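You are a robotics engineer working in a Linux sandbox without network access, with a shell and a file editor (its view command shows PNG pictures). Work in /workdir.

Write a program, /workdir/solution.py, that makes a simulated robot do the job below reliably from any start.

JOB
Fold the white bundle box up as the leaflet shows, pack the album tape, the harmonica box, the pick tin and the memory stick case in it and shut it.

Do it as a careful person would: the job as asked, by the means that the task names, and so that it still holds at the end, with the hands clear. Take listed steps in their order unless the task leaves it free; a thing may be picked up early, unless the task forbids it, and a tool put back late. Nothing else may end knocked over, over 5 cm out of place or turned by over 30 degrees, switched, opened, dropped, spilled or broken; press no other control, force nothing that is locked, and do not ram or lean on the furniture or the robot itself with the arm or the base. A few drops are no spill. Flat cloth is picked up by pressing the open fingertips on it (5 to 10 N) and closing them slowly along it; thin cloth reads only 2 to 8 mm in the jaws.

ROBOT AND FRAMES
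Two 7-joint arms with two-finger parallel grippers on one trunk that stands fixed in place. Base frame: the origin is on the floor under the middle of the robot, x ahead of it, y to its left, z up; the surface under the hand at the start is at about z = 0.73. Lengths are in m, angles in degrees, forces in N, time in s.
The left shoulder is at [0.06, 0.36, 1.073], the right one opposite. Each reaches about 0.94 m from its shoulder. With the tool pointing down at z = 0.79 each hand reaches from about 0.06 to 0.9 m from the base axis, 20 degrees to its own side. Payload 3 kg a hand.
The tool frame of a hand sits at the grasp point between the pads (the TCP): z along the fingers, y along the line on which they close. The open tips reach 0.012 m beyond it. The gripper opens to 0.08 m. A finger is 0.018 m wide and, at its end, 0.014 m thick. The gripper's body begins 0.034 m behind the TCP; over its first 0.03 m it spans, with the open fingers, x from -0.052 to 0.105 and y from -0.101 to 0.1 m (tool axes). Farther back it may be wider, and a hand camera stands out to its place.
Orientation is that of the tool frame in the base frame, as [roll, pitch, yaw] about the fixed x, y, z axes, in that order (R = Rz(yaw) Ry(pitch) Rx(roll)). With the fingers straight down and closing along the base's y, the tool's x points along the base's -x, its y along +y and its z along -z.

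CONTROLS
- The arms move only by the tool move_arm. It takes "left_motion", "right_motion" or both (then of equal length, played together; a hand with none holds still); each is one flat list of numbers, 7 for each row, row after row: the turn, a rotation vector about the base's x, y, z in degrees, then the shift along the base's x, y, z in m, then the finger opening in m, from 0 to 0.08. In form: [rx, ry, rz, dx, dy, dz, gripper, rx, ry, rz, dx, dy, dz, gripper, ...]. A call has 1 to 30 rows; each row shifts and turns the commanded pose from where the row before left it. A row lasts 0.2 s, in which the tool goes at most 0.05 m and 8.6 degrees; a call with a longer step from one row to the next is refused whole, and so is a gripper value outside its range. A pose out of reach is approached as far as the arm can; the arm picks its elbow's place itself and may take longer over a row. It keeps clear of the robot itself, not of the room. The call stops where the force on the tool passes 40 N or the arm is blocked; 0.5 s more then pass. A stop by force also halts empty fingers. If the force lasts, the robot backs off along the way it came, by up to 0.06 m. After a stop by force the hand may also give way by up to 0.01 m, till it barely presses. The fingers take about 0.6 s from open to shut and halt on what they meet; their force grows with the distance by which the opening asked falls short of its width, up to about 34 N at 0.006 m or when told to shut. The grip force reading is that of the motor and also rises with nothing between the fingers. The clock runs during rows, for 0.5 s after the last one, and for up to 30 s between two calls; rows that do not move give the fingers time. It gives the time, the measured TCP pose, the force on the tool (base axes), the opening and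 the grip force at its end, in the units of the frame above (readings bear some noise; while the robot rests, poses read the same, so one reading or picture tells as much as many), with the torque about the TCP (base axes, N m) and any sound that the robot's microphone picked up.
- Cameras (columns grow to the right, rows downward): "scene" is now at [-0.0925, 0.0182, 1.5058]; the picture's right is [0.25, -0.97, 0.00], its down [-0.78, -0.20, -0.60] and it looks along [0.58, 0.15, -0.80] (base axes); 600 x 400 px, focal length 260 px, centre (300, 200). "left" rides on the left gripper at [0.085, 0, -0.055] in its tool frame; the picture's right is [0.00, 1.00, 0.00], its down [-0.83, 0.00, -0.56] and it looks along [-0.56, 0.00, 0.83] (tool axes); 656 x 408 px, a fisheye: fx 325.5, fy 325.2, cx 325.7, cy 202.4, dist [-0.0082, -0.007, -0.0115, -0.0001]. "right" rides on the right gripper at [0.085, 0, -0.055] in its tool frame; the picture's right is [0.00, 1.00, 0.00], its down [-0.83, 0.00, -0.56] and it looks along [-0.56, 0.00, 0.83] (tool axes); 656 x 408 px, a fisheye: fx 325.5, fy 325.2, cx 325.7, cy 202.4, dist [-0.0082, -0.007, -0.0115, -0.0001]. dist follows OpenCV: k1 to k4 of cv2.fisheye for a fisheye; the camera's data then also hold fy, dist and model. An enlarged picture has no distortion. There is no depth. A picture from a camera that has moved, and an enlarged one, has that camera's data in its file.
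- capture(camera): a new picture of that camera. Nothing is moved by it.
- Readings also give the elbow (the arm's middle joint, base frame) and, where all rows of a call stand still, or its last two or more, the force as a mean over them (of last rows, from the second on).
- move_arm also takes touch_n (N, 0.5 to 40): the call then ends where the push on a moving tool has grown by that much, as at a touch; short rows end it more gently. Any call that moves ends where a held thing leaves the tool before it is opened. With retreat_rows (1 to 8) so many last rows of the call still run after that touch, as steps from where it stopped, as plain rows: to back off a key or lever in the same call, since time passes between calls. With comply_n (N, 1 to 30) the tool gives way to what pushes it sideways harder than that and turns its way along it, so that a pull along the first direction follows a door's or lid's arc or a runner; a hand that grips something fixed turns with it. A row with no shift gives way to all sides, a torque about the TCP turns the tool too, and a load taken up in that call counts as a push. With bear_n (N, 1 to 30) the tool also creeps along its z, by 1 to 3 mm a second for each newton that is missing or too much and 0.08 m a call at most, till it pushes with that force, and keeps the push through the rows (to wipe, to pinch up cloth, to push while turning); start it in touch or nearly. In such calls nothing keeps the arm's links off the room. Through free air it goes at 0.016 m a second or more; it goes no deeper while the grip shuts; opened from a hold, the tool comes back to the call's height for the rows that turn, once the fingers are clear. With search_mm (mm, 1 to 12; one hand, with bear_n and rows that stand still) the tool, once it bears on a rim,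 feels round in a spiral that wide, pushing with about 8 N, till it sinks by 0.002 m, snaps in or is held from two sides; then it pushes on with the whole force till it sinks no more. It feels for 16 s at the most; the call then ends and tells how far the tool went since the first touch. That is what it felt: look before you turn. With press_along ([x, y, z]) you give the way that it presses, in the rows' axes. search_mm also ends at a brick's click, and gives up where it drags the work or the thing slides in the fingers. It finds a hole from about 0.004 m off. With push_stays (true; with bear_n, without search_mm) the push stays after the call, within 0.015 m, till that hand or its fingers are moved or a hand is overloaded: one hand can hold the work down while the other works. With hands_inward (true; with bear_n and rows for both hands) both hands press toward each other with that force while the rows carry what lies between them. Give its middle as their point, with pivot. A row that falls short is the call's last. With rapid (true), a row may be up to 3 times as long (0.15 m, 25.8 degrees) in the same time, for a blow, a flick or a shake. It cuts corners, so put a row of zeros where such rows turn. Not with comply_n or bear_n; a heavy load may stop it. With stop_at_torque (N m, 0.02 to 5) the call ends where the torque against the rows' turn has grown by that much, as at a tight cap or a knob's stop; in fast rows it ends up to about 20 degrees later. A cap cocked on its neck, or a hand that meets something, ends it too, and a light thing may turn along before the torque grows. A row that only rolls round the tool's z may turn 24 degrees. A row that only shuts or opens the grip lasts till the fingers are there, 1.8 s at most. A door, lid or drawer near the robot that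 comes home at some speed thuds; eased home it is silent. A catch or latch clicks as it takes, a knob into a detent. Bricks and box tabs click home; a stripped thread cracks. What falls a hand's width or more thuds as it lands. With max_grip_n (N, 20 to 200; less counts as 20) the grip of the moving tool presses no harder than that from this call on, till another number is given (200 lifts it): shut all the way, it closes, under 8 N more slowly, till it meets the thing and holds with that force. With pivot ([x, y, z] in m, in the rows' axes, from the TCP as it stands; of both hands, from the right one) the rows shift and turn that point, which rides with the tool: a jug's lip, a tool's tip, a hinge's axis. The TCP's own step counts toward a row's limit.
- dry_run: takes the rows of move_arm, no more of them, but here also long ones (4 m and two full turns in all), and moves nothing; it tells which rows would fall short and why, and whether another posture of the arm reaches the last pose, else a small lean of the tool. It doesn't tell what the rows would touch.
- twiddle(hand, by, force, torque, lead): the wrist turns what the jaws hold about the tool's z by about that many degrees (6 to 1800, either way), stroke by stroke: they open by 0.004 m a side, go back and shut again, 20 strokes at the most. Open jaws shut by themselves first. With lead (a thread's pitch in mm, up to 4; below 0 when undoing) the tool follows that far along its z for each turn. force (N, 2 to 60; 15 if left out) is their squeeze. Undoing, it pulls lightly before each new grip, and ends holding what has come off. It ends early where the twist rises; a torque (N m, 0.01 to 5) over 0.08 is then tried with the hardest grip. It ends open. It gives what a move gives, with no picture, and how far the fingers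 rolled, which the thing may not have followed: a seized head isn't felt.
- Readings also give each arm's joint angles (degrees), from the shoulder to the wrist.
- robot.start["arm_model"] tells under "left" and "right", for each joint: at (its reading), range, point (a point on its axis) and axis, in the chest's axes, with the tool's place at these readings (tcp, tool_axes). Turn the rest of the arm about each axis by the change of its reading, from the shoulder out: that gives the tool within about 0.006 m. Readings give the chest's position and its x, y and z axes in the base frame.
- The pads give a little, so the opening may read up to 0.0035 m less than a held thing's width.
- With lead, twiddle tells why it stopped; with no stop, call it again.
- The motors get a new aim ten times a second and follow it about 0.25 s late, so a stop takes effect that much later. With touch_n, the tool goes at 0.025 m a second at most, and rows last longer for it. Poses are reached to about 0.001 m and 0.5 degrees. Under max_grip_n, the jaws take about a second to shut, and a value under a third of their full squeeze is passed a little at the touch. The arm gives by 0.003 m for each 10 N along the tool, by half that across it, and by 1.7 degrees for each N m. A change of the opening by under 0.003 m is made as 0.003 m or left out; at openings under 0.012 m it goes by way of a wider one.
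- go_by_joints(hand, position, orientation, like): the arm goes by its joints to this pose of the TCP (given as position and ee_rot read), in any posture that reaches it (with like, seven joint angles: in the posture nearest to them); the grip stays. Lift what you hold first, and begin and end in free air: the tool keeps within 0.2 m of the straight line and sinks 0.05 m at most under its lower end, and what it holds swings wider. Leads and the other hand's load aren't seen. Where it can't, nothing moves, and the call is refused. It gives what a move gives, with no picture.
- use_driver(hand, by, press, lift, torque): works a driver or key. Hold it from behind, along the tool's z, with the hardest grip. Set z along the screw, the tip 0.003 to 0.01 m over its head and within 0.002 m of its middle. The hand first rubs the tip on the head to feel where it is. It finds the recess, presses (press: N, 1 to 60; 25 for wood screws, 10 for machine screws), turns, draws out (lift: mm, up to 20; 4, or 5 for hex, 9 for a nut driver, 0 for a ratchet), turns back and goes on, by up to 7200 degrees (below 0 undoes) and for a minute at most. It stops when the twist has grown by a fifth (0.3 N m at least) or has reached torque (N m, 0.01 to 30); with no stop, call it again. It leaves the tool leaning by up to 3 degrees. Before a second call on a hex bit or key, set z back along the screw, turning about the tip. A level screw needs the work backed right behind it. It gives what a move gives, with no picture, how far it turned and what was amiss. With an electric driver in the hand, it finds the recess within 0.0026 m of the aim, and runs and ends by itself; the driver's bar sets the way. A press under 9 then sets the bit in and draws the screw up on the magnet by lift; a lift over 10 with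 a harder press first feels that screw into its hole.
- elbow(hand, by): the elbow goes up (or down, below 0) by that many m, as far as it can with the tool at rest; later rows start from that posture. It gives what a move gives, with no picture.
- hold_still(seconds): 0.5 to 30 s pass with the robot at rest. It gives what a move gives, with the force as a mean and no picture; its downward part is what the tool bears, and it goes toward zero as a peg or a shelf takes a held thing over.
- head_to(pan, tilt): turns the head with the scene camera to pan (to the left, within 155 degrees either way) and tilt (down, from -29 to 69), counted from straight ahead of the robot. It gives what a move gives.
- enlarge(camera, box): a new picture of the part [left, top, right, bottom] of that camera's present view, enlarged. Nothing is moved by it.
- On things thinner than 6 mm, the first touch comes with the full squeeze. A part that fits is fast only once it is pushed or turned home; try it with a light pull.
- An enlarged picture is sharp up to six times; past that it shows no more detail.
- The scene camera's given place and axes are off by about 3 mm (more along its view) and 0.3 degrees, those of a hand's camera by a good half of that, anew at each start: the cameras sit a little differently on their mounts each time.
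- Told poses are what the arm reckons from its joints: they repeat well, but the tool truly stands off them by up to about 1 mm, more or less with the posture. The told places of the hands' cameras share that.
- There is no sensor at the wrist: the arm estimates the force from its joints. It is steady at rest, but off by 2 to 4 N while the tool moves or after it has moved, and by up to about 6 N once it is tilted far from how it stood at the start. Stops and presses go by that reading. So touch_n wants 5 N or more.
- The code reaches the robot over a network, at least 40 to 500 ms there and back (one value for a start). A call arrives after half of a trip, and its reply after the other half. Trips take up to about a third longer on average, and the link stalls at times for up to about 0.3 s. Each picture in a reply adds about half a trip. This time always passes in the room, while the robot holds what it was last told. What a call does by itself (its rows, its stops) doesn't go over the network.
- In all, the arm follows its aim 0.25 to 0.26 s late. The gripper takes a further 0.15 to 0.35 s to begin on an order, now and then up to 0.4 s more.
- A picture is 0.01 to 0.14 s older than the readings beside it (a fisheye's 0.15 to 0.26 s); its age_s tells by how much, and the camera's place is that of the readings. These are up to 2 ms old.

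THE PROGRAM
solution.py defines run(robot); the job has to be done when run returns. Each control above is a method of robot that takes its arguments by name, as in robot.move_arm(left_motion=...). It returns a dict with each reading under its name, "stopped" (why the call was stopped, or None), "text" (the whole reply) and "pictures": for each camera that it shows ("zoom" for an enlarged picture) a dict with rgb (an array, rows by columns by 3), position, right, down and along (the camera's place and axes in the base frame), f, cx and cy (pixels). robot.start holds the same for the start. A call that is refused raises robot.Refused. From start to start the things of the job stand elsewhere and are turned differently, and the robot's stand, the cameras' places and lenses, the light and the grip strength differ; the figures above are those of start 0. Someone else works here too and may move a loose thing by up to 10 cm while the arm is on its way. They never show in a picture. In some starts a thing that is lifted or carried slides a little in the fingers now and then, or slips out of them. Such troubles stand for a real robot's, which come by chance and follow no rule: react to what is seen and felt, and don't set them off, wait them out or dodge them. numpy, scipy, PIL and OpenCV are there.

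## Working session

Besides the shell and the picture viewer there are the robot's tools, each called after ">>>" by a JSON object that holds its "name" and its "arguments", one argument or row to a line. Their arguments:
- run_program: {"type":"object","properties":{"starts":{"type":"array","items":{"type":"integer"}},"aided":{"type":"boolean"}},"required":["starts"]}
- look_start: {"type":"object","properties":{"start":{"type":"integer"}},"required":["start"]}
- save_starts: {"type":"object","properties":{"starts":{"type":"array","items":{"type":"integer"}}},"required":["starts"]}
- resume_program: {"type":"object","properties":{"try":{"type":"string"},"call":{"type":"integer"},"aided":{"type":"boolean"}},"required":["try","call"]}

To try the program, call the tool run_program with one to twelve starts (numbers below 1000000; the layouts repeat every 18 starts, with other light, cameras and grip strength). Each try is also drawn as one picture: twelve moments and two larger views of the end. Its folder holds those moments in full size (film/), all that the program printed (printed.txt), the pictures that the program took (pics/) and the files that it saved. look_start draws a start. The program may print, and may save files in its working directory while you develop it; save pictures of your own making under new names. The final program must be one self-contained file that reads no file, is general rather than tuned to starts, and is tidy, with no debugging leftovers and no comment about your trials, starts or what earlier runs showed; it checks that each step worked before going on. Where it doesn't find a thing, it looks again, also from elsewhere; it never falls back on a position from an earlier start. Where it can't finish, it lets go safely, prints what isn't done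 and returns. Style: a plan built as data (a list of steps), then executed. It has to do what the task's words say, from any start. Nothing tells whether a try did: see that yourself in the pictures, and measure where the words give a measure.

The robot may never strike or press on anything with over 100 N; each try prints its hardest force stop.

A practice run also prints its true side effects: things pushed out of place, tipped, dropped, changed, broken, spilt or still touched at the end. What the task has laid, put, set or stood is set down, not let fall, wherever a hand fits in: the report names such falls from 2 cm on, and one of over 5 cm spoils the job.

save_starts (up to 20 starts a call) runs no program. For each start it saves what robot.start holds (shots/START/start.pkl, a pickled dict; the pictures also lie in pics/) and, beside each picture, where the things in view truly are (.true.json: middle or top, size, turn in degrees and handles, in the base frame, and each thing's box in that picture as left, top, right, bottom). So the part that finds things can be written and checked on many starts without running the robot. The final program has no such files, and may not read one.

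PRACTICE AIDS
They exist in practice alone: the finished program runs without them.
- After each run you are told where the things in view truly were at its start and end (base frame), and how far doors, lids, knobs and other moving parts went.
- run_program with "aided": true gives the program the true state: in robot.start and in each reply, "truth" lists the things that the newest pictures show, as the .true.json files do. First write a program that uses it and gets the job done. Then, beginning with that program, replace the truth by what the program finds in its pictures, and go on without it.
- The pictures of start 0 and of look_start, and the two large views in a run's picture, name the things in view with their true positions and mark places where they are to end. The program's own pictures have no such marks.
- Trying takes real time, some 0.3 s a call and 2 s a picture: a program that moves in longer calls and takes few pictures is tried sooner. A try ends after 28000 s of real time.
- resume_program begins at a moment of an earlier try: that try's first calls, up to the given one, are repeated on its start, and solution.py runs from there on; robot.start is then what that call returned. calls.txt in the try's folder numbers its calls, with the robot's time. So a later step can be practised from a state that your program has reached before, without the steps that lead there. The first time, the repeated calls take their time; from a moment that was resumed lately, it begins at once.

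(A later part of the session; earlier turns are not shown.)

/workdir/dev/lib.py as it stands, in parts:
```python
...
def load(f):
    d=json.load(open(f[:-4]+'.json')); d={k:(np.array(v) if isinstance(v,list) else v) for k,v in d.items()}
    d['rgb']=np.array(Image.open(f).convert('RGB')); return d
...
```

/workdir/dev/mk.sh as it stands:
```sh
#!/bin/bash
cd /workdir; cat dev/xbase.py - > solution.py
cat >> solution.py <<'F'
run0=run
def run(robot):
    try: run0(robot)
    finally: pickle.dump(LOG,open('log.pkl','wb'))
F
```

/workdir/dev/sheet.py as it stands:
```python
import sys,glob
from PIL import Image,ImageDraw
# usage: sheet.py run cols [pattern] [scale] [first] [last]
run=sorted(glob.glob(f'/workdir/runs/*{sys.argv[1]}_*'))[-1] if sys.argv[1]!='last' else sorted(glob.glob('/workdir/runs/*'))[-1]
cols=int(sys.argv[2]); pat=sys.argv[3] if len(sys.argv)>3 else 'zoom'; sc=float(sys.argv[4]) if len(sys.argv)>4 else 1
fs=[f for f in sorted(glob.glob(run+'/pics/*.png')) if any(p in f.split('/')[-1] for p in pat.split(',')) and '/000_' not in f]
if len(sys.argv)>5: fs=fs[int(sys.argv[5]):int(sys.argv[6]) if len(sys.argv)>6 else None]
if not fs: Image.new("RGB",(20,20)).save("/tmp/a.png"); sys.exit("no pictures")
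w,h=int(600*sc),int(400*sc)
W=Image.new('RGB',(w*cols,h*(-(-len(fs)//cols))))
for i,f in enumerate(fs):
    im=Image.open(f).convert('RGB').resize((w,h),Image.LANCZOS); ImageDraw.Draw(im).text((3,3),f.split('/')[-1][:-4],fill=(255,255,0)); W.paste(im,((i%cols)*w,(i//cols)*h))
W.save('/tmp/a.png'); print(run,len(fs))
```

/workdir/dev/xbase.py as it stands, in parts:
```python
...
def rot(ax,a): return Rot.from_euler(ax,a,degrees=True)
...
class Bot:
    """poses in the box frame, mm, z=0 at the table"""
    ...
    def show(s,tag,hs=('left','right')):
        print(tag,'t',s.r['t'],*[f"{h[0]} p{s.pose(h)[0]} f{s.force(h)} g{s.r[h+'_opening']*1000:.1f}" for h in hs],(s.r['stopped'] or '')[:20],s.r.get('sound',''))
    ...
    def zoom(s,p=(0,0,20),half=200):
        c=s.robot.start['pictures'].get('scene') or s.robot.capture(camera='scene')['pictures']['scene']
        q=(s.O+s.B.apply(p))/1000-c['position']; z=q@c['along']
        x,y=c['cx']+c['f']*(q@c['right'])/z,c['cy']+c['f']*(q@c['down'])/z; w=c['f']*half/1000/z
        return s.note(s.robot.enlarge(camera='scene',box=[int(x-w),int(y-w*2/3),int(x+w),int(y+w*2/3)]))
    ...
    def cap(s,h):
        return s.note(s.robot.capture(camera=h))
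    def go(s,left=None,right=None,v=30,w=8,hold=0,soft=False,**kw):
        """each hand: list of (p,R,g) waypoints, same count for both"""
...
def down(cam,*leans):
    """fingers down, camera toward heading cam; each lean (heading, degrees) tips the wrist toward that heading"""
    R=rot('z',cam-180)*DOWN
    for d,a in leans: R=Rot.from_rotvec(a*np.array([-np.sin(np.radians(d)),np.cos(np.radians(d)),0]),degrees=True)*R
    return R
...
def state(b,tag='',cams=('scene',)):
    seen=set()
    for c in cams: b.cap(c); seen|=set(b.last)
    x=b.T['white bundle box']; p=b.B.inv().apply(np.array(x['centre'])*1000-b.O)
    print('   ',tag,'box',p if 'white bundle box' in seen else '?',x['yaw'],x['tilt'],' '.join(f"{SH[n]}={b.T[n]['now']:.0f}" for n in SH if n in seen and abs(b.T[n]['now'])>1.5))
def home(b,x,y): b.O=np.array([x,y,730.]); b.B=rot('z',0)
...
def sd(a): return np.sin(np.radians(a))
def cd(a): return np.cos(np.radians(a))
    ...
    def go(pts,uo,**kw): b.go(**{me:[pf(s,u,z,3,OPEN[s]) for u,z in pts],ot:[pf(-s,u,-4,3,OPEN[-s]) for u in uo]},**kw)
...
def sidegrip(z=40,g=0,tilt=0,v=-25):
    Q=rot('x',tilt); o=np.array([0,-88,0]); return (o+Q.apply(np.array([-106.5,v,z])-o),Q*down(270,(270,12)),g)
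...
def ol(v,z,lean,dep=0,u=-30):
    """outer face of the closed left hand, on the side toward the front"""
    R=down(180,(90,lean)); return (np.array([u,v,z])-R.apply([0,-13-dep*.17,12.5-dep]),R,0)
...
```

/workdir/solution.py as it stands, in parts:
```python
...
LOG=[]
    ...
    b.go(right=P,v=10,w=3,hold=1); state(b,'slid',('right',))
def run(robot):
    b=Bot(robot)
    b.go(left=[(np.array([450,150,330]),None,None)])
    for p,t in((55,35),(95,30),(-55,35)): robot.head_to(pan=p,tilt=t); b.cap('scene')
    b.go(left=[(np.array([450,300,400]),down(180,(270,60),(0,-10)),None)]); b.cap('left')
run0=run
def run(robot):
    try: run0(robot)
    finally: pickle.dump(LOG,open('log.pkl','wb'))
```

>>> {"name": "run_program", "arguments": {
  "starts": [5],
  "aided": true
}}

```text
start 5: the program ran to its end; ended at 12 s after 9 calls; force stops 0; side effects: none; picture: runs/070_start5/film.png
truly, at the start (base frame, m): white bundle box middle [0.489, 0.069, 0.731], turned 6.0 degrees; album tape middle [0.409, -0.286, 0.773], turned 107.0 degrees; white bundle box inside top [0.489, 0.07, 0.733], turned 6.0 degrees; harmonica box middle [0.495, -0.26, 0.751], turned 107.0 degrees; pick tin middle [0.591, -0.283, 0.748], turned 107.0 degrees; memory stick case middle [0.564, -0.192, 0.747], turned 107.0 degrees; bundle goods board middle [0.5, -0.258, 0.742], turned 107.0 degrees; white bundle box back wall middle [0.477, 0.18, 0.731], turned to -0.0 degrees (shut 90.0, open 0.0); white bundle box right back ear middle [0.608, 0.194, 0.731], turned to 0.0 degrees (shut 90.0, open 0.0); white bundle box inner wall middle [0.508, -0.1, 0.731], turned to -0.0 degrees (shut 90.0, open 0.0); white bundle box right side middle [0.62, 0.083,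 0.731], turned to 0.0 degrees (shut 90.0, open 0.0); white bundle box wall top middle [0.505, -0.072, 0.731], turned to -0.0 degrees (shut 90.0, open 0.0); white bundle box lid middle [0.465, 0.287, 0.731], turned to 0.0 degrees (shut 90.0, open 0.0); white bundle box right lid wing middle [0.586, 0.303, 0.731], turned to 0.0 degrees (shut 90.0, open 0.0); white bundle box left front ear middle [0.37, -0.058, 0.731], turned to -0.0 degrees (shut 90.0, open 0.0); white bundle box front wall middle [0.501, -0.043, 0.731], turned to -0.0 degrees (shut 90.0, open 0.0)
truly, at the end (base frame, m): white bundle box middle [0.489, 0.069, 0.731], turned 6.0 degrees; album tape middle [0.409, -0.286, 0.773], turned 107.0 degrees; white bundle box inside top [0.489, 0.07, 0.733], turned 6.0 degrees; harmonica box middle [0.495, -0.26, 0.751], turned 107.0 degrees; pick tin middle [0.591, -0.283, 0.748], turned 107.0 degrees; memory stick case middle [0.564, -0.192, 0.747], turned 107.0 degrees; bundle goods board middle [0.5, -0.258, 0.742], turned 107.0 degrees; white bundle box inner wall middle [0.508, -0.1, 0.731], turned to -0.0 degrees (shut 90.0, open 0.0); white bundle box wall top middle [0.505, -0.072, 0.731], turned to -0.0 degrees (shut 90.0, open 0.0); white bundle box left front ear middle [0.37, -0.058, 0.731], turned to -0.0 degrees (shut 90.0, open 0.0); white bundle box front wall middle [0.501, -0.043, 0.731], turned to -0.0 degrees (shut 90.0, open 0.0); white bundle box right front ear middle [0.633, -0.029, 0.731], turned to -0.0 degrees (shut 90.0, open 0.0); white bundle box lid middle [0.465, 0.287, 0.731], turned to 0.0 degrees (shut 90.0, open 0.0); white bundle box left side middle [0.358, 0.054, 0.731], turned to 0.0 degrees (shut 90.0, open 0.0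); white bundle box lid flap middle [0.454, 0.388, 0.731], turned to 0.0 degrees (shut 90.0, open 0.0); white bundle box left lid wing middle [0.344, 0.276, 0.731], turned to 0.0 degrees (shut 90.0, open 0.0)
truly, parts that move: white bundle box back wall turns from 90 (shut) to 0 (open) degrees: -0 at the start, -0 to -0 on the way, -0 at the end; white bundle box right back ear turns from 90 (shut) to 0 (open) degrees: 0 at the start, 0 to 0 on the way, 0 at the end; white bundle box inner wall turns from 90 (shut) to 0 (open) degrees: -0 at the start, -0 to -0 on the way, -0 at the end; white bundle box right side turns from 90 (shut) to 0 (open) degrees: 0 at the start, 0 to 0 on the way, 0 at the end; white bundle box wall top turns from 90 (shut) to 0 (open) degrees: -0 at the start, -0 to -0 on the way, -0 at the end; white bundle box lid turns from 90 (shut) to 0 (open) degrees: 0 at the start, 0 to 0 on the way, 0 at the end; white bundle box right lid wing turns from 90 (shut) to 0 (open) degrees: 0 at the start, 0 to 0 on the way, 0 at the end; white bundle box left front ear turns from 90 (shut) to 0 (open) degrees: -0 at the start, -0 to -0 on the way, -0 at the end
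```

```bash
cd /workdir; python3 dev/sheet.py 070 2 scene,left 1.2; cat runs/070_start5/printed.txt; for f in runs/070_start5/pics/*scene.json; do python3 -c "
import json,sys
d=json.load(open('$f')); print('$f'[-14:],{k:d[k] for k in d if k in('position','right','down','along','f')})"; done
```

```text
/workdir/runs/070_start5 4
000_scene.json {'position': [-0.0907, -0.0123, 1.5063], 'right': [-0.1657, -0.9862, 0.0], 'down': [-0.7862, 0.1321, -0.6036], 'along': [0.5953, -0.1, -0.7973], 'f': 283.7}
003_scene.json {'position': [-0.1135, 0.0722, 1.5318], 'right': [0.8196, -0.573, 0.0], 'down': [-0.3286, -0.47, -0.8193], 'along': [0.4694, 0.6714, -0.5734], 'f': 283.7}
005_scene.json {'position': [-0.1718, 0.0901, 1.5396], 'right': [0.9962, 0.0872, 0.0], 'down': [0.0436, -0.4984, -0.8659], 'along': [-0.0755, 0.8626, -0.5003], 'f': 283.7}
007_scene.json {'position': [-0.1136, -0.0722, 1.5319], 'right': [-0.82, -0.5723, 0.0], 'down': [-0.3281, 0.4701, -0.8194], 'along': [0.4689, -0.6719, -0.5733], 'f': 283.7}
```

View /tmp/a.png

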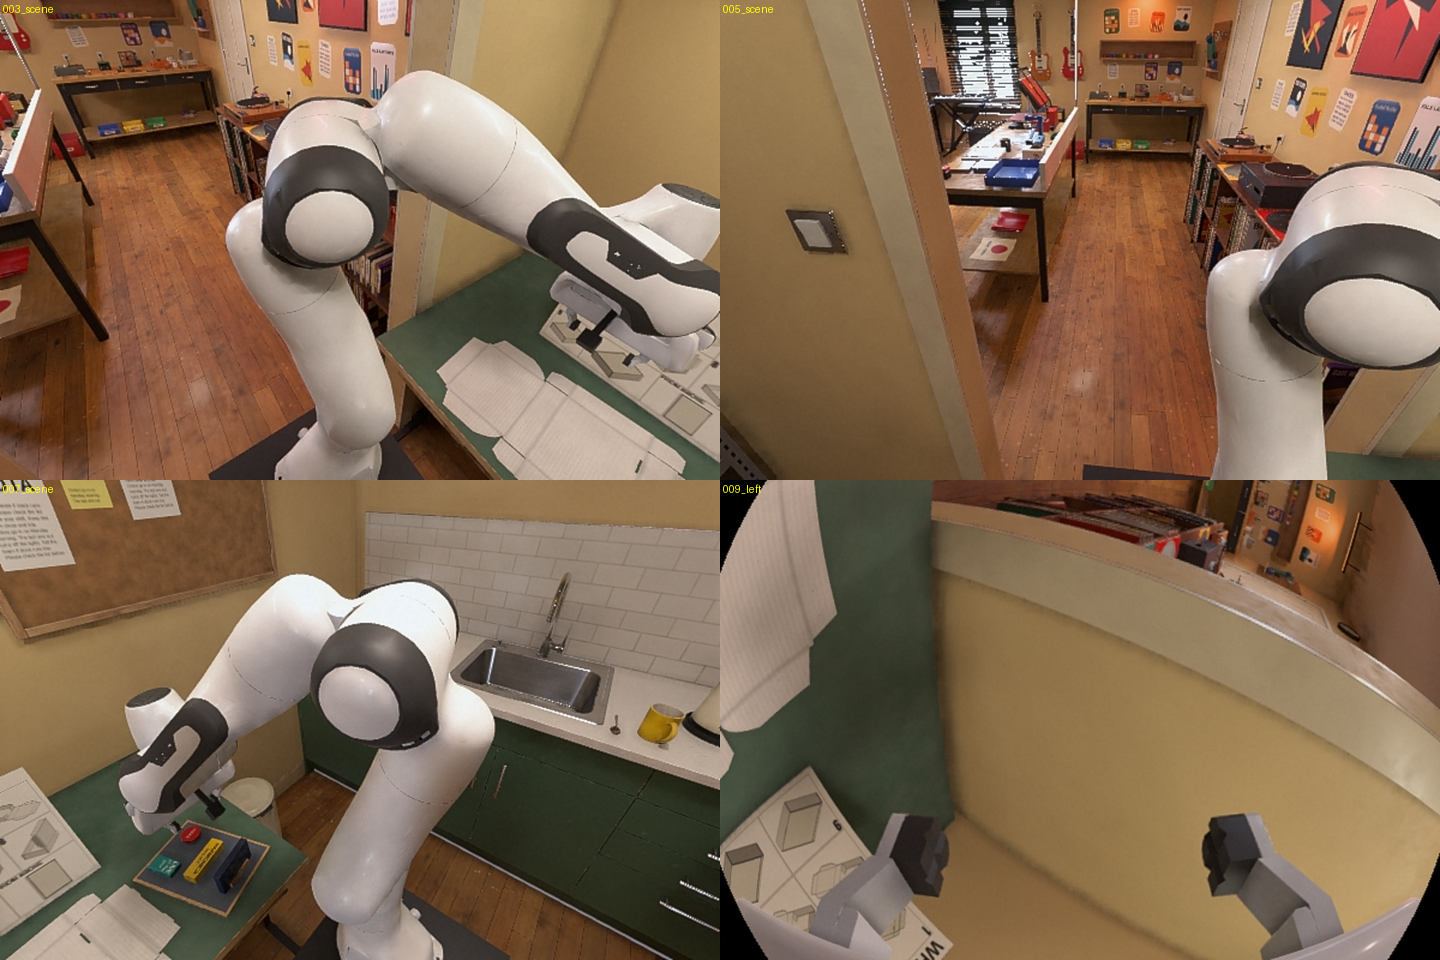

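```bash
cd /workdir; sed -n '/^def run(robot)/,/^run0/p' runs/069_start13/solution.py | grep -v '^run0' | sed 's/left=\[(np.array(\[140,300,130\]),None,30),(np.array(\[140,330,150\]),None,80)\]/left=[(np.array([130,230,150]),None,30)]/; s/slide2(b,500,40,5)/slide2(b,500,10,5)/; s/b.go(left=\[fl(373,130,35,80,D)/b.go(left=[fl(330,150,0,80,D),fl(373,130,35,80,D)/' | dev/mk.sh; tail -32 solution.py | head -8
```

```text
    b.go(right=[sidegrip(40,0)],hold=2); slide2(b,500,10,5); b.frame()
    D=16
    b.go(left=[fl(330,150,0,80,D),fl(373,130,35,80,D),fl(373,22,35,80,D)]); print(b.r['left_joint angles'],b.r['right_joint angles'])
    b.go(right=[sidegrip(40,0,6)],w=1.5,hold=1); b.show('tilt'); state(b,'',('left','right'))
    b.go(left=[fl(343,22,35,80,D)],v=10)
    b.go(right=[sidegrip(40,0,0),sidegrip(36,0)],w=1.5,v=2,hold=1); b.show('down'); state(b,'',('left',))
    E=lambda th,zh,lean,g: fl(300+43*cd(th),zh+43*sd(th),lean,g,D)
    b.go(left=[E(*w) for w in((0,22,35,30),(20,16,32,16),(45,8,26,8),(70,1,20,0))],v=5,w=4,hold=1); b.show('70'); state(b,'',('left',))
```

>>> {"name": "resume_program", "arguments": {
  "try": "066_start13",
  "call": 244,
  "aided": true
}}

```text
start 13: the program crashed; ended at 353 s after 0 calls; force stops 0; side effects: none; picture: runs/071_start13/film.png
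truly, at the start (base frame, m): white bundle box middle [0.508, 0.153, 0.731], turned 32.0 degrees; album tape middle [0.606, -0.227, 0.773], turned -92.0 degrees; white bundle box inside top [0.507, 0.154, 0.733], turned 32.0 degrees; harmonica box middle [0.516, -0.224, 0.751], turned -92.0 degrees; pick tin middle [0.432, -0.172, 0.748], turned -92.0 degrees; memory stick case middle [0.43, -0.267, 0.747], turned -92.0 degrees; white bundle box right side middle [0.621, 0.222, 0.731], turned to 0.0 degrees (shut 90.0, open 0.0); white bundle box right back ear middle [0.562, 0.317, 0.731], turned to 0.0 degrees (shut 90.0, open 0.0); box leaflet middle [0.804, 0.138, 0.863], turned -90.0 degrees; white bundle box right front ear middle [0.68, 0.127, 0.731], turned to -0.0 degrees (shut 90.0, open 0.0); white bundle box back wall middle [0.449, 0.249, 0.731], turned to -0.0 degrees (shut 90.0, open 0.0); white bundle box front wall middle [0.567, 0.057, 0.731], turned to -0.0 degrees (shut 90.0, open 0.0); white bundle box wall top middle [0.582, 0.033, 0.731], turned to -0.0 degrees (shut 90.0, open 0.0); white bundle box right lid wing middle [0.495, 0.406, 0.731], turned to 0.0 degrees (shut 90.0, open 0.0); bundle goods board middle [0.511, -0.224, 0.742], turned -92.0 degrees; white bundle box inner wall middle [0.597, 0.009, 0.731], turned to -0.0 degrees (shut 90.0, open 0.0)
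truly, at the end (base frame, m): white bundle box middle [0.558, 0.216, 0.732], turned 34.0 degrees; white bundle box right lid wing middle [0.518, 0.457, 0.751], turned to 92.3 degrees (shut 90.0, open 0.0); white bundle box left lid wing middle [0.348, 0.343, 0.751], turned to 86.8 degrees (shut 90.0, open 0.0); white bundle box lid middle [0.436, 0.398, 0.731], turned to 0.0 degrees (shut 90.0, open 0.0); white bundle box right back ear middle [0.576, 0.33, 0.757], turned to 86.0 degrees (shut 90.0, open 0.0); white bundle box left back ear middle [0.446, 0.243, 0.757], turned to 85.7 degrees (shut 90.0, open 0.0); white bundle box lid flap middle [0.379, 0.483, 0.732], turned to 0.2 degrees (shut 90.0, open 0.0); white bundle box back wall middle [0.495, 0.309, 0.732], turned to -0.0 degrees (shut 90.0, open 0.0); white bundle box right side middle [0.647, 0.275, 0.757], turned to 89.1 degrees (shut 90.0, open 0.0); white bundle box left side middle [0.47, 0.156, 0.757], turned to 89.6 degrees (shut 90.0, open 0.0); white bundle box inner wall middle [0.603, 0.149, 0.758], turned to 95.7 degrees (shut 90.0, open 0.0); white bundle box wall top middle [0.605, 0.146, 0.783], turned to 83.4 degrees (shut 90.0, open 0.0); white bundle box front wall middle [0.606, 0.144, 0.757], turned to 89.5 degrees (shut 90.0, open 0.0); box leaflet middle [0.804, 0.138, 0.863], turned -90.0 degrees
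truly, parts that move: white bundle box right side turns from 90 (shut) to 0 (open) degrees: 0 at the start, 0 to 89.1 on the way, 89.1 at the end; white bundle box right back ear turns from 90 (shut) to 0 (open) degrees: 0 at the start, 0 to 86 on the way, 86 at the end; white bundle box right front ear turns from 90 (shut) to 0 (open) degrees: -0 at the start, -0 to -0 on the way, -0 at the end; white bundle box back wall turns from 90 (shut) to 0 (open) degrees: -0 at the start, -0 to -0 on the way, -0 at the end; white bundle box front wall turns from 90 (shut) to 0 (open) degrees: -0 at the start, -0 to 89.5 on the way, 89.5 at the end; white bundle box wall top turns from 90 (shut) to 0 (open) degrees: -0 at the start, -0 to 83.4 on the way, 83.4 at the end; white bundle box right lid wing turns from 90 (shut) to 0 (open) degrees: 0 at the start, 0 to 92.3 on the way, 92.3 at the end; white bundle box inner wall turns from 90 (shut) to 0 (open) degrees: -0 at the start, -0 to 95.7 on the way, 95.7 at the end
Traceback (most recent call last):
  File "solution.py", line 450, in run
    try: run0(robot)
         ~~~~^^^^^^^
  File "solution.py", line 446, in run
    try: run0(robot)
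         ~~~~^^^^^^^
  File "solution.py", line 446, in run
    try: run0(robot)
         ~~~~^^^^^^^
  File "solution.py", line 446, in run
    try: run0(robot)
         ~~~~^^^^^^^
RecursionError: maximum recursion depth exceeded
```

```bash
cd /workdir; python3 - <<'F'
s=open('solution.py').read()
w="def run(robot):\n    try: run0(robot)\n    finally: pickle.dump(LOG,open('log.pkl','wb'))\n"
i=s.index(w); s=s[:i]+s[i+len(w):]
open('solution.py','w').write(s)
F
tail -7 solution.py
```

```text
    b.zoom((0,80,120),300)
    b.go(left=[ol(86.5+215*cd(a),1.5+215*sd(a),38,22) for a in(80,60,45)]+[ol(300,160,38,22)],v=15); state(b,'rel',('left','right'))
    b.zoom((0,80,120),300)
run0=run
def run(robot):
    try: run0(robot)
    finally: pickle.dump(LOG,open('log.pkl','wb'))
```

>>> {"name": "resume_program", "arguments": {
  "try": "066_start13",
  "call": 244,
  "aided": true
}}

```text
start 13: the program ran to its end; ended at 409 s after 33 calls; force stops 1, the hardest at 40 N; side effects: bundle left side is still touched; picture: runs/072_start13/film.png
truly, at the start (base frame, m): white bundle box middle [0.508, 0.153, 0.731], turned 32.0 degrees; album tape middle [0.606, -0.227, 0.773], turned -92.0 degrees; white bundle box inside top [0.507, 0.154, 0.733], turned 32.0 degrees; harmonica box middle [0.516, -0.224, 0.751], turned -92.0 degrees; pick tin middle [0.432, -0.172, 0.748], turned -92.0 degrees; memory stick case middle [0.43, -0.267, 0.747], turned -92.0 degrees; white bundle box right side middle [0.621, 0.222, 0.731], turned to 0.0 degrees (shut 90.0, open 0.0); white bundle box right back ear middle [0.562, 0.317, 0.731], turned to 0.0 degrees (shut 90.0, open 0.0); box leaflet middle [0.804, 0.138, 0.863], turned -90.0 degrees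; white bundle box right front ear middle [0.68, 0.127, 0.731], turned to -0.0 degrees (shut 90.0, open 0.0); white bundle box back wall middle [0.449, 0.249, 0.731], turned to -0.0 degrees (shut 90.0, open 0.0); white bundle box front wall middle [0.567, 0.057, 0.731], turned to -0.0 degrees (shut 90.0, open 0.0); white bundle box wall top middle [0.582, 0.033, 0.731], turned to -0.0 degrees (shut 90.0, open 0.0); white bundle box right lid wing middle [0.495, 0.406, 0.731], turned to 0.0 degrees (shut 90.0, open 0.0); bundle goods board middle [0.511, -0.224, 0.742], turned -92.0 degrees; white bundle box inner wall middle [0.597, 0.009, 0.731], turned to -0.0 degrees (shut 90.0, open 0.0)
truly, at the end (base frame, m): white bundle box middle [0.5, 0.009, 0.743], turned 5.0 degrees; white bundle box inside top [0.5, 0.01, 0.745], turned 5.0 degrees; memory stick case middle [0.43, -0.267, 0.747], turned -92.0 degrees; white bundle box left side middle [0.394, -0.004, 0.769], turned to 89.8 degrees (shut 90.0, open 0.0); white bundle box lid flap middle [0.473, 0.301, 0.793], turned to 101.8 degrees (shut 90.0, open 0.0); white bundle box lid middle [0.48, 0.226, 0.766], turned to -0.7 degrees (shut 90.0, open 0.0); white bundle box left back ear middle [0.415, 0.083, 0.779], turned to 85.7 degrees (shut 90.0, open 0.0); white bundle box inner wall middle [0.507, -0.073, 0.759], turned to 95.7 degrees (shut 90.0, open 0.0); white bundle box wall top middle [0.508, -0.08, 0.783], turned to 83.4 degrees (shut 90.0, open 0.0); white bundle box front wall middle [0.508, -0.08, 0.757], turned to 89.5 degrees (shut 90.0, open 0.0); white bundle box left lid wing middle [0.377, 0.218, 0.786], turned to 86.7 degrees (shut 90.0, open 0.0); white bundle box right lid wing middle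 [0.58, 0.237, 0.785], turned to 92.2 degrees (shut 90.0, open 0.0); white bundle box back wall middle [0.489, 0.12, 0.756], turned to -1.8 degrees (shut 90.0, open 0.0); white bundle box right back ear middle [0.57, 0.097, 0.779], turned to 86.0 degrees (shut 90.0, open 0.0); white bundle box right side middle [0.607, 0.016, 0.768], turned to 89.0 degrees (shut 90.0, open 0.0); bundle goods board middle [0.511, -0.224, 0.742], turned -92.0 degrees
truly, parts that move: white bundle box right side turns from 90 (shut) to 0 (open) degrees: 0 at the start, 0 to 89.1 on the way, 89 at the end; white bundle box right back ear turns from 90 (shut) to 0 (open) degrees: 0 at the start, 0 to 86 on the way, 86 at the end; white bundle box right front ear turns from 90 (shut) to 0 (open) degrees: -0 at the start, -0 to 89.6 on the way, 89.6 at the end; white bundle box back wall turns from 90 (shut) to 0 (open) degrees: -0 at the start, -1.8 to 2.6 on the way, -1.8 at the end; white bundle box front wall turns from 90 (shut) to 0 (open) degrees: -0 at the start, -0 to 89.5 on the way, 89.5 at the end; white bundle box wall top turns from 90 (shut) to 0 (open) degrees: -0 at the start, -0 to 83.4 on the way, 83.4 at the end; white bundle box right lid wing turns from 90 (shut) to 0 (open) degrees: 0 at the start, 0 to 92.3 on the way, 92.2 at the end; white bundle box inner wall turns from 90 (shut) to 0 (open) degrees: -0 at the start, -0 to 95.7 on the way, 95.7 at the end
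, 37.7, -68.9] [14.0, 27.9, 24.4, 143.9, -12.3, 4.4, -47.7]
tilt t 370.8 l p[-29.4 338.1  41.4] f[4.1 2.4 0.5] g80.0 r p[-105.   -29.6   47.2] f[ 1.9 -1.4  0.4] g2.5  
     box [ 1.  -0.1 10. ] 5.0 6 ls=90 rfe=90 lbe=86 rbe=86 fw=90 wt=83 iw=96 bw=-2 lw=87 rw=92
down t 375.1 l p[-29.1 308.1  41.8] f[3.1 3.  1.4] g80.0 r p[-105.1  -25.    41. ] f[-0.8 -2.3  8.3] g2.5  
     box [ 1.  -0.1  1. ] 5.0 0 ls=90 rfe=90 lbe=86 rbe=86 fw=90 wt=83 iw=96 bw=3 lid=3 lw=87 rw=92
  (left the tool, row 12 )
70 t 380.4 l p[-29.6 313.9  38.6] f[ 3.3  2.9 -0.6] g2.3 r p[-105.3  -24.6   40.9] f[-2.6 -2.4 14.3] g2.5  
     box [1.1 0.9 2. ] 5.0 0 ls=90 rs=89 rfe=90 lbe=86 rbe=86 fw=90 wt=83 iw=96 lw=87 rw=92 flap=68
113 t 383.9 l p[-30.  285.8  37.6] f[ 0.5  6.7 -1.7] g2.3 r p[-105.6  -24.8   40.8] f[-4.1 -1.9 16.9] g2.5  
     box [0. 0. 2.] 5.0 0 ls=90 rs=89 lbe=86 rbe=86 fw=90 wt=83 iw=96 lw=87 rw=92 flap=113
(113, 27, 55, 2) t 386.5 l p[-30.3 262.7  29. ] f[ 1.3 13.8  6.4] g53.4 r p[-105.8  -26.    40.9] f[-2.7 -5.5 12.5] g2.5  
     box [-0.1 -1.   1. ] 5.0 0 ls=90 rs=89 lbe=86 rbe=86 fw=90 wt=83 iw=96 lw=87 rw=92 flap=110
(135, 28, 55, 4) t 388.4 l p[-30.3 249.6  25.5] f[1.6 9.1 2.3] g54.7 r p[-105.8  -26.1   40.8] f[-3.8 -6.8 14.8] g2.5  
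     box [-0.1 -1.   1. ] 5.0 0 ls=90 rs=89 lbe=86 rbe=86 fw=90 wt=83 iw=96 lw=87 rw=92 flap=138
(160, 29, 55, 4) t 390.3 l p[-30.6 244.1  20.3] f[1.5 4.4 0.7] g55.0 r p[-105.8  -26.    40.8] f[-3.6 -5.  15.4] g2.5  
     box [-0.1 -1.   1. ] 5.0 0 ls=90 rs=89 rfe=90 lbe=86 rbe=86 fw=90 wt=83 iw=96 lw=87 rw=92 flap=164
pressed t 396.8 l p[-30.1 243.7  19.6] f[-1.3  4.1 16.3] g54.7 r p[-105.8  -25.9   40.7] f[-3.7 -4.6 15.3] g2.5  
     box [-0.1 -1.   1. ] 5.0 0 ls=90 rs=89 rfe=90 lbe=86 rbe=86 fw=90 wt=83 iw=96 lw=87 rw=92 flap=172
    rel box [0. 0. 1.] 5.0 0 ls=90 rfe=90 lbe=86 rbe=86 fw=90 wt=83 iw=96 lw=87 rw=92 flap=102
tilt t 406.2 l p[-30.  341.3  30.4] f[4.4 0.4 1.7] g0.0 r p[-106.2  -31.6   48.5] f[-2.1 -0.8 -0.3] g2.5  
     box [-0.1 -1.  13. ] 5.0 7 ls=90 rs=89 lbe=86 rbe=86 fw=90 wt=83 iw=96 bw=-2 lw=87 rw=92 flap=102
STOP stopped in row 4 (left hand): the force on the tool passed its limit at 40 N (the readings
stop t 408.6 l p[-30.5 313.9  28.7] f[1.8 2.9 0.8] g0.0 r p[-106.5  -31.2   48.7] f[-2.4 -1.2 -1. ] g2.5 stopped in row 4 (le 
  ANG stop [0.5, 0.009, 0.743] 5.0 7 {'ls': 89.8, 'lf': 101.8, 'ld': -0.7, 'lbe': 85.7, 'iw': 95.7, 'wt': 83.4, 'fw': 89.5, 'llw': 86.7, 'rlw': 92.2, 'bw': -1.8, 'rbe': 86.0, 'rs': 89.0}
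```

```bash
cd /workdir; grep -E ' 40[0-9]\.' runs/072_start13/calls.txt | paste -sd' '; dev/mk.sh <<'F'
def run(robot):
    b=Bot(robot); home(b,500,9); b.B=rot('z',5); b.g={'left':0,'right':0}
    b.go(left=[ol(335,50,33,22)],right=[sidegrip(40,0,11)],w=2,hold=1); b.show('tilt'); state(b,'',('left','right'))
    b.go(left=[ol(296,50,33,22)],v=10)
    b.go(right=[sidegrip(40,0,0),sidegrip(35,0)],w=2,v=2,hold=1); b.show('down'); state(b,'',('left',))
    for A in((20,35,50),(65,80),(90,),(100,)):
        b.go(left=[ol(86.5+215*cd(a),1.5+215*sd(a),33,22) for a in A],v=12,hold=1); b.show(f'{A}'); state(b,'',('left','right'))
    b.zoom((0,80,120),300)
    b.go(left=[ol(86.5+215*cd(a),1.5+215*sd(a),33,22) for a in(80,60,45)]+[ol(300,160,33,22),ol(300,260,0,22)],v=15); state(b,'rel',('left','right'))
    b.go(right=[sidegrip(40,30),sidegrip(130,30)]); b.zoom((0,80,120),300)
    b.go(right=[(np.array([0,-230,170]),down(180),80)]); b.cap('right'); b.zoom((80,-240,30),120)
F
```

```text
269 400.6 s move_arm 270 400.9 s capture 271 401.2 s capture 272 401.6 s enlarge 273 406.2 s move_arm 274 406.4 s capture 275 406.8 s capture 276 408.6 s move_arm 277 408.8 s capture
```

```bash
cd /workdir; ls; ls dev; wc -l dev/xbase.py solution.py; tail -n 70 solution.py
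```

```text
dev
pics
runs
shots
solution.py
start0
chk.py
gaps.py
geo0.py
kin.py
lib.py
mk.sh
rect18.py
sheet.py
xbase.py
  416 dev/xbase.py
  431 solution.py
  847 total
    for s in sides:
        me,ot=HAND[s],HAND[-s]; R=down(90+90*s,(90+90*s,14))
        b.go(**{ot:[tip((-s*(uh+30),v-10,60),R,None,60)],me:[pf(s,H+L+13,50,3.5,46,v)]})
        hold_down(b,ot,-s*(uh-8),v-10,R,P,push=(s*5,0))
        bite(b,me,90-90*s,CAM[s],H+L,L,(0,v,0))
        b.go(**{ot:[tip((-s*(uh-8),v-10,8),R,None,60),tip((-s*(uh+30),v-10,60),R,None,60)]},v=15)
def rim(s,g,d):
    return lambda R: None
def pc(s,u,z,t,g,v,d):
    """corner of the trailing pad of the hand on side s at (s*u,v,z)"""
    R=rot('z',0)*down(CAM[s]+d,(90-90*s,t)); y=np.sign(s*R.apply([0,1,0])[0]); x=-np.sign(s*R.apply([1,0,0])[0]) if d else 0
    o=R.apply([9*x,y*g/2,12.5]); o[2]=min(R.apply([sx*9,y*(g/2+w),12.5])[2] for sx in(-1,1) for w in(0,13))
    return (np.array([s*u,v,z])-o,R,g)
def crack(b,s,H=106.5,L=51,v=50,n=20,d=0,g=46,t=3.5):
    me,ot=HAND[s],HAND[-s]; E=H+L
    def go(u,z,uo=None,zo=0,**kw):
        W={me:[pc(s,u,z,t,g,v,d)]}
        if uo: W[ot]=[pc(-s,uo,zo,1.5,80,v,d)]
        b.go(**W,**kw); return s*b.force(me)[0]
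    go(E+13,20,E+13,20); go(E+13,4,E+13,4,v=10); go(E+11,-2,E+11,-1,v=3); N=go(E-5,-2,E-5,-1,v=3,hold=1)
    a=s*(b.pose(me)[0]-pc(s,0,0,t,g,v,d)[0])[0]; c=-s*(b.pose(ot)[0]-pc(-s,0,0,1.5,80,v,d)[0])[0]; b.show(f'edges {a:.1f} {c:.1f}')
    u=a-9; N=go(u,-1.5,c-6,-8,v=2,hold=1); b.show('clamp'); c0=0
    for z in (9,15,21,26):
        z*=L/51; c=L-np.sqrt(L**2-(z+1)**2); u+=c0-c-np.clip((n-N)/1.8,-3,3); c0=c
        N=go(u,z,v=2,hold=1); b.show(f'{u:.1f},{z:.1f}'); state(b,'',(me,))
    go(E-2.5,17*L/51,v=4); go(E+13,12,E+13,8,v=4); state(b,'rel',(me,))
def crack(b,s,H=106.5,L=51,v=50,n=20,d=0,g=46,t=3.5):
    me,ot=HAND[s],HAND[-s]; E=H+L
    def go(u,z,uo=None,zo=0,**kw):
        W={me:[pc(s,u,z,t,g,v,0)]}
        if uo: W[ot]=[pc(-s,uo,zo,1.5,80,v,d)]
        b.go(**W,**kw); return s*b.force(me)[0]
    go(E+13,20,E+13,20); go(E+13,4,E+13,4,v=10); go(E+11,-2,E+11,-1,v=3); N=go(E-4,-2,E-4,-1,v=3,hold=1)
    a=s*(b.pose(me)[0]-pc(s,0,0,t,g,v,0)[0])[0]; c=-s*(b.pose(ot)[0]-pc(-s,0,0,1.5,80,v,d)[0])[0]; b.show(f'edges {a:.1f} {c:.1f}')
    u=a-7; N=go(u,-2,c-5,-8,v=2,hold=1); b.show('clamp'); c0=0
    for z in (9,15,21,26):
        z*=L/51; c=L-np.sqrt(L**2-(z+1)**2); u+=c0-c-np.clip((n-N)/1.8,-3,3); c0=c
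        N=go(u,z,v=2,hold=1); b.show(f'{u:.1f},{z:.1f}'); state(b,'',(me,))
    go(E-2.5,17*L/51,v=4); go(E+13,12,E+13,8,v=4); state(b,'rel',(me,))
def sidegrip(z=40,g=0,tilt=0,v=-25):
    Q=rot('x',tilt); o=np.array([0,-88,0]); return (o+Q.apply(np.array([-106.5,v,z])-o),Q*down(270,(270,12)),g)
def fl(v,z,lean,g,dep,u=-40):
    R=down(180,(90,lean)); return (np.array([u,v,z])-R.apply([0,g/2,12.5-dep]),R,g)
def xl(v,z,lean,dep,u=-20,g=20):
    R=down(90,(90,lean)); return (np.array([u,v,z])-R.apply([-9.5,0,12.5-dep]),R,g)
def fl(v,z,lean,g,dep,u=-30):
    R=down(180,(90,lean)); return (np.array([u,v,z])-R.apply([0,g/2,12.5-dep]),R,g)
def ol(v,z,lean,dep=0,u=-30):
    """outer face of the closed left hand, on the side toward the front"""
    R=down(180,(90,lean)); return (np.array([u,v,z])-R.apply([0,-13-dep*.17,12.5-dep]),R,0)
def slide2(b,x,y,yaw):
    O0=b.O.copy(); y0=b.B.as_euler('xyz',degrees=True)[2]; b.O=np.array([x,y,730.]); b.B=rot('z',yaw); P=[]
    for k in np.linspace(0,1,5)[1:]:
        Q=rot('z',(y0-yaw)*(1-k)); p,R,g=sidegrip(40.5); P.append((b.B.inv().apply(O0-b.O)*(1-k)+Q.apply(p),Q*R,g))
    b.go(right=P,v=10,w=3,hold=1); state(b,'slid',('right',))
def run(robot):
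    b=Bot(robot); home(b,500,9); b.B=rot('z',5); b.g={'left':0,'right':0}
    b.go(left=[ol(335,50,33,22)],right=[sidegrip(40,0,11)],w=2,hold=1); b.show('tilt'); state(b,'',('left','right'))
    b.go(left=[ol(296,50,33,22)],v=10)
    b.go(right=[sidegrip(40,0,0),sidegrip(35,0)],w=2,v=2,hold=1); b.show('down'); state(b,'',('left',))
    for A in((20,35,50),(65,80),(90,),(100,)):
        b.go(left=[ol(86.5+215*cd(a),1.5+215*sd(a),33,22) for a in A],v=12,hold=1); b.show(f'{A}'); state(b,'',('left','right'))
    b.zoom((0,80,120),300)
    b.go(left=[ol(86.5+215*cd(a),1.5+215*sd(a),33,22) for a in(80,60,45)]+[ol(300,160,33,22),ol(300,260,0,22)],v=15); state(b,'rel',('left','right'))
    b.go(right=[sidegrip(40,30),sidegrip(130,30)]); b.zoom((0,80,120),300)
    b.go(right=[(np.array([0,-230,170]),down(180),80)]); b.cap('right'); b.zoom((80,-240,30),120)
run0=run
def run(robot):
    try: run0(robot)
    finally: pickle.dump(LOG,open('log.pkl','wb'))
```

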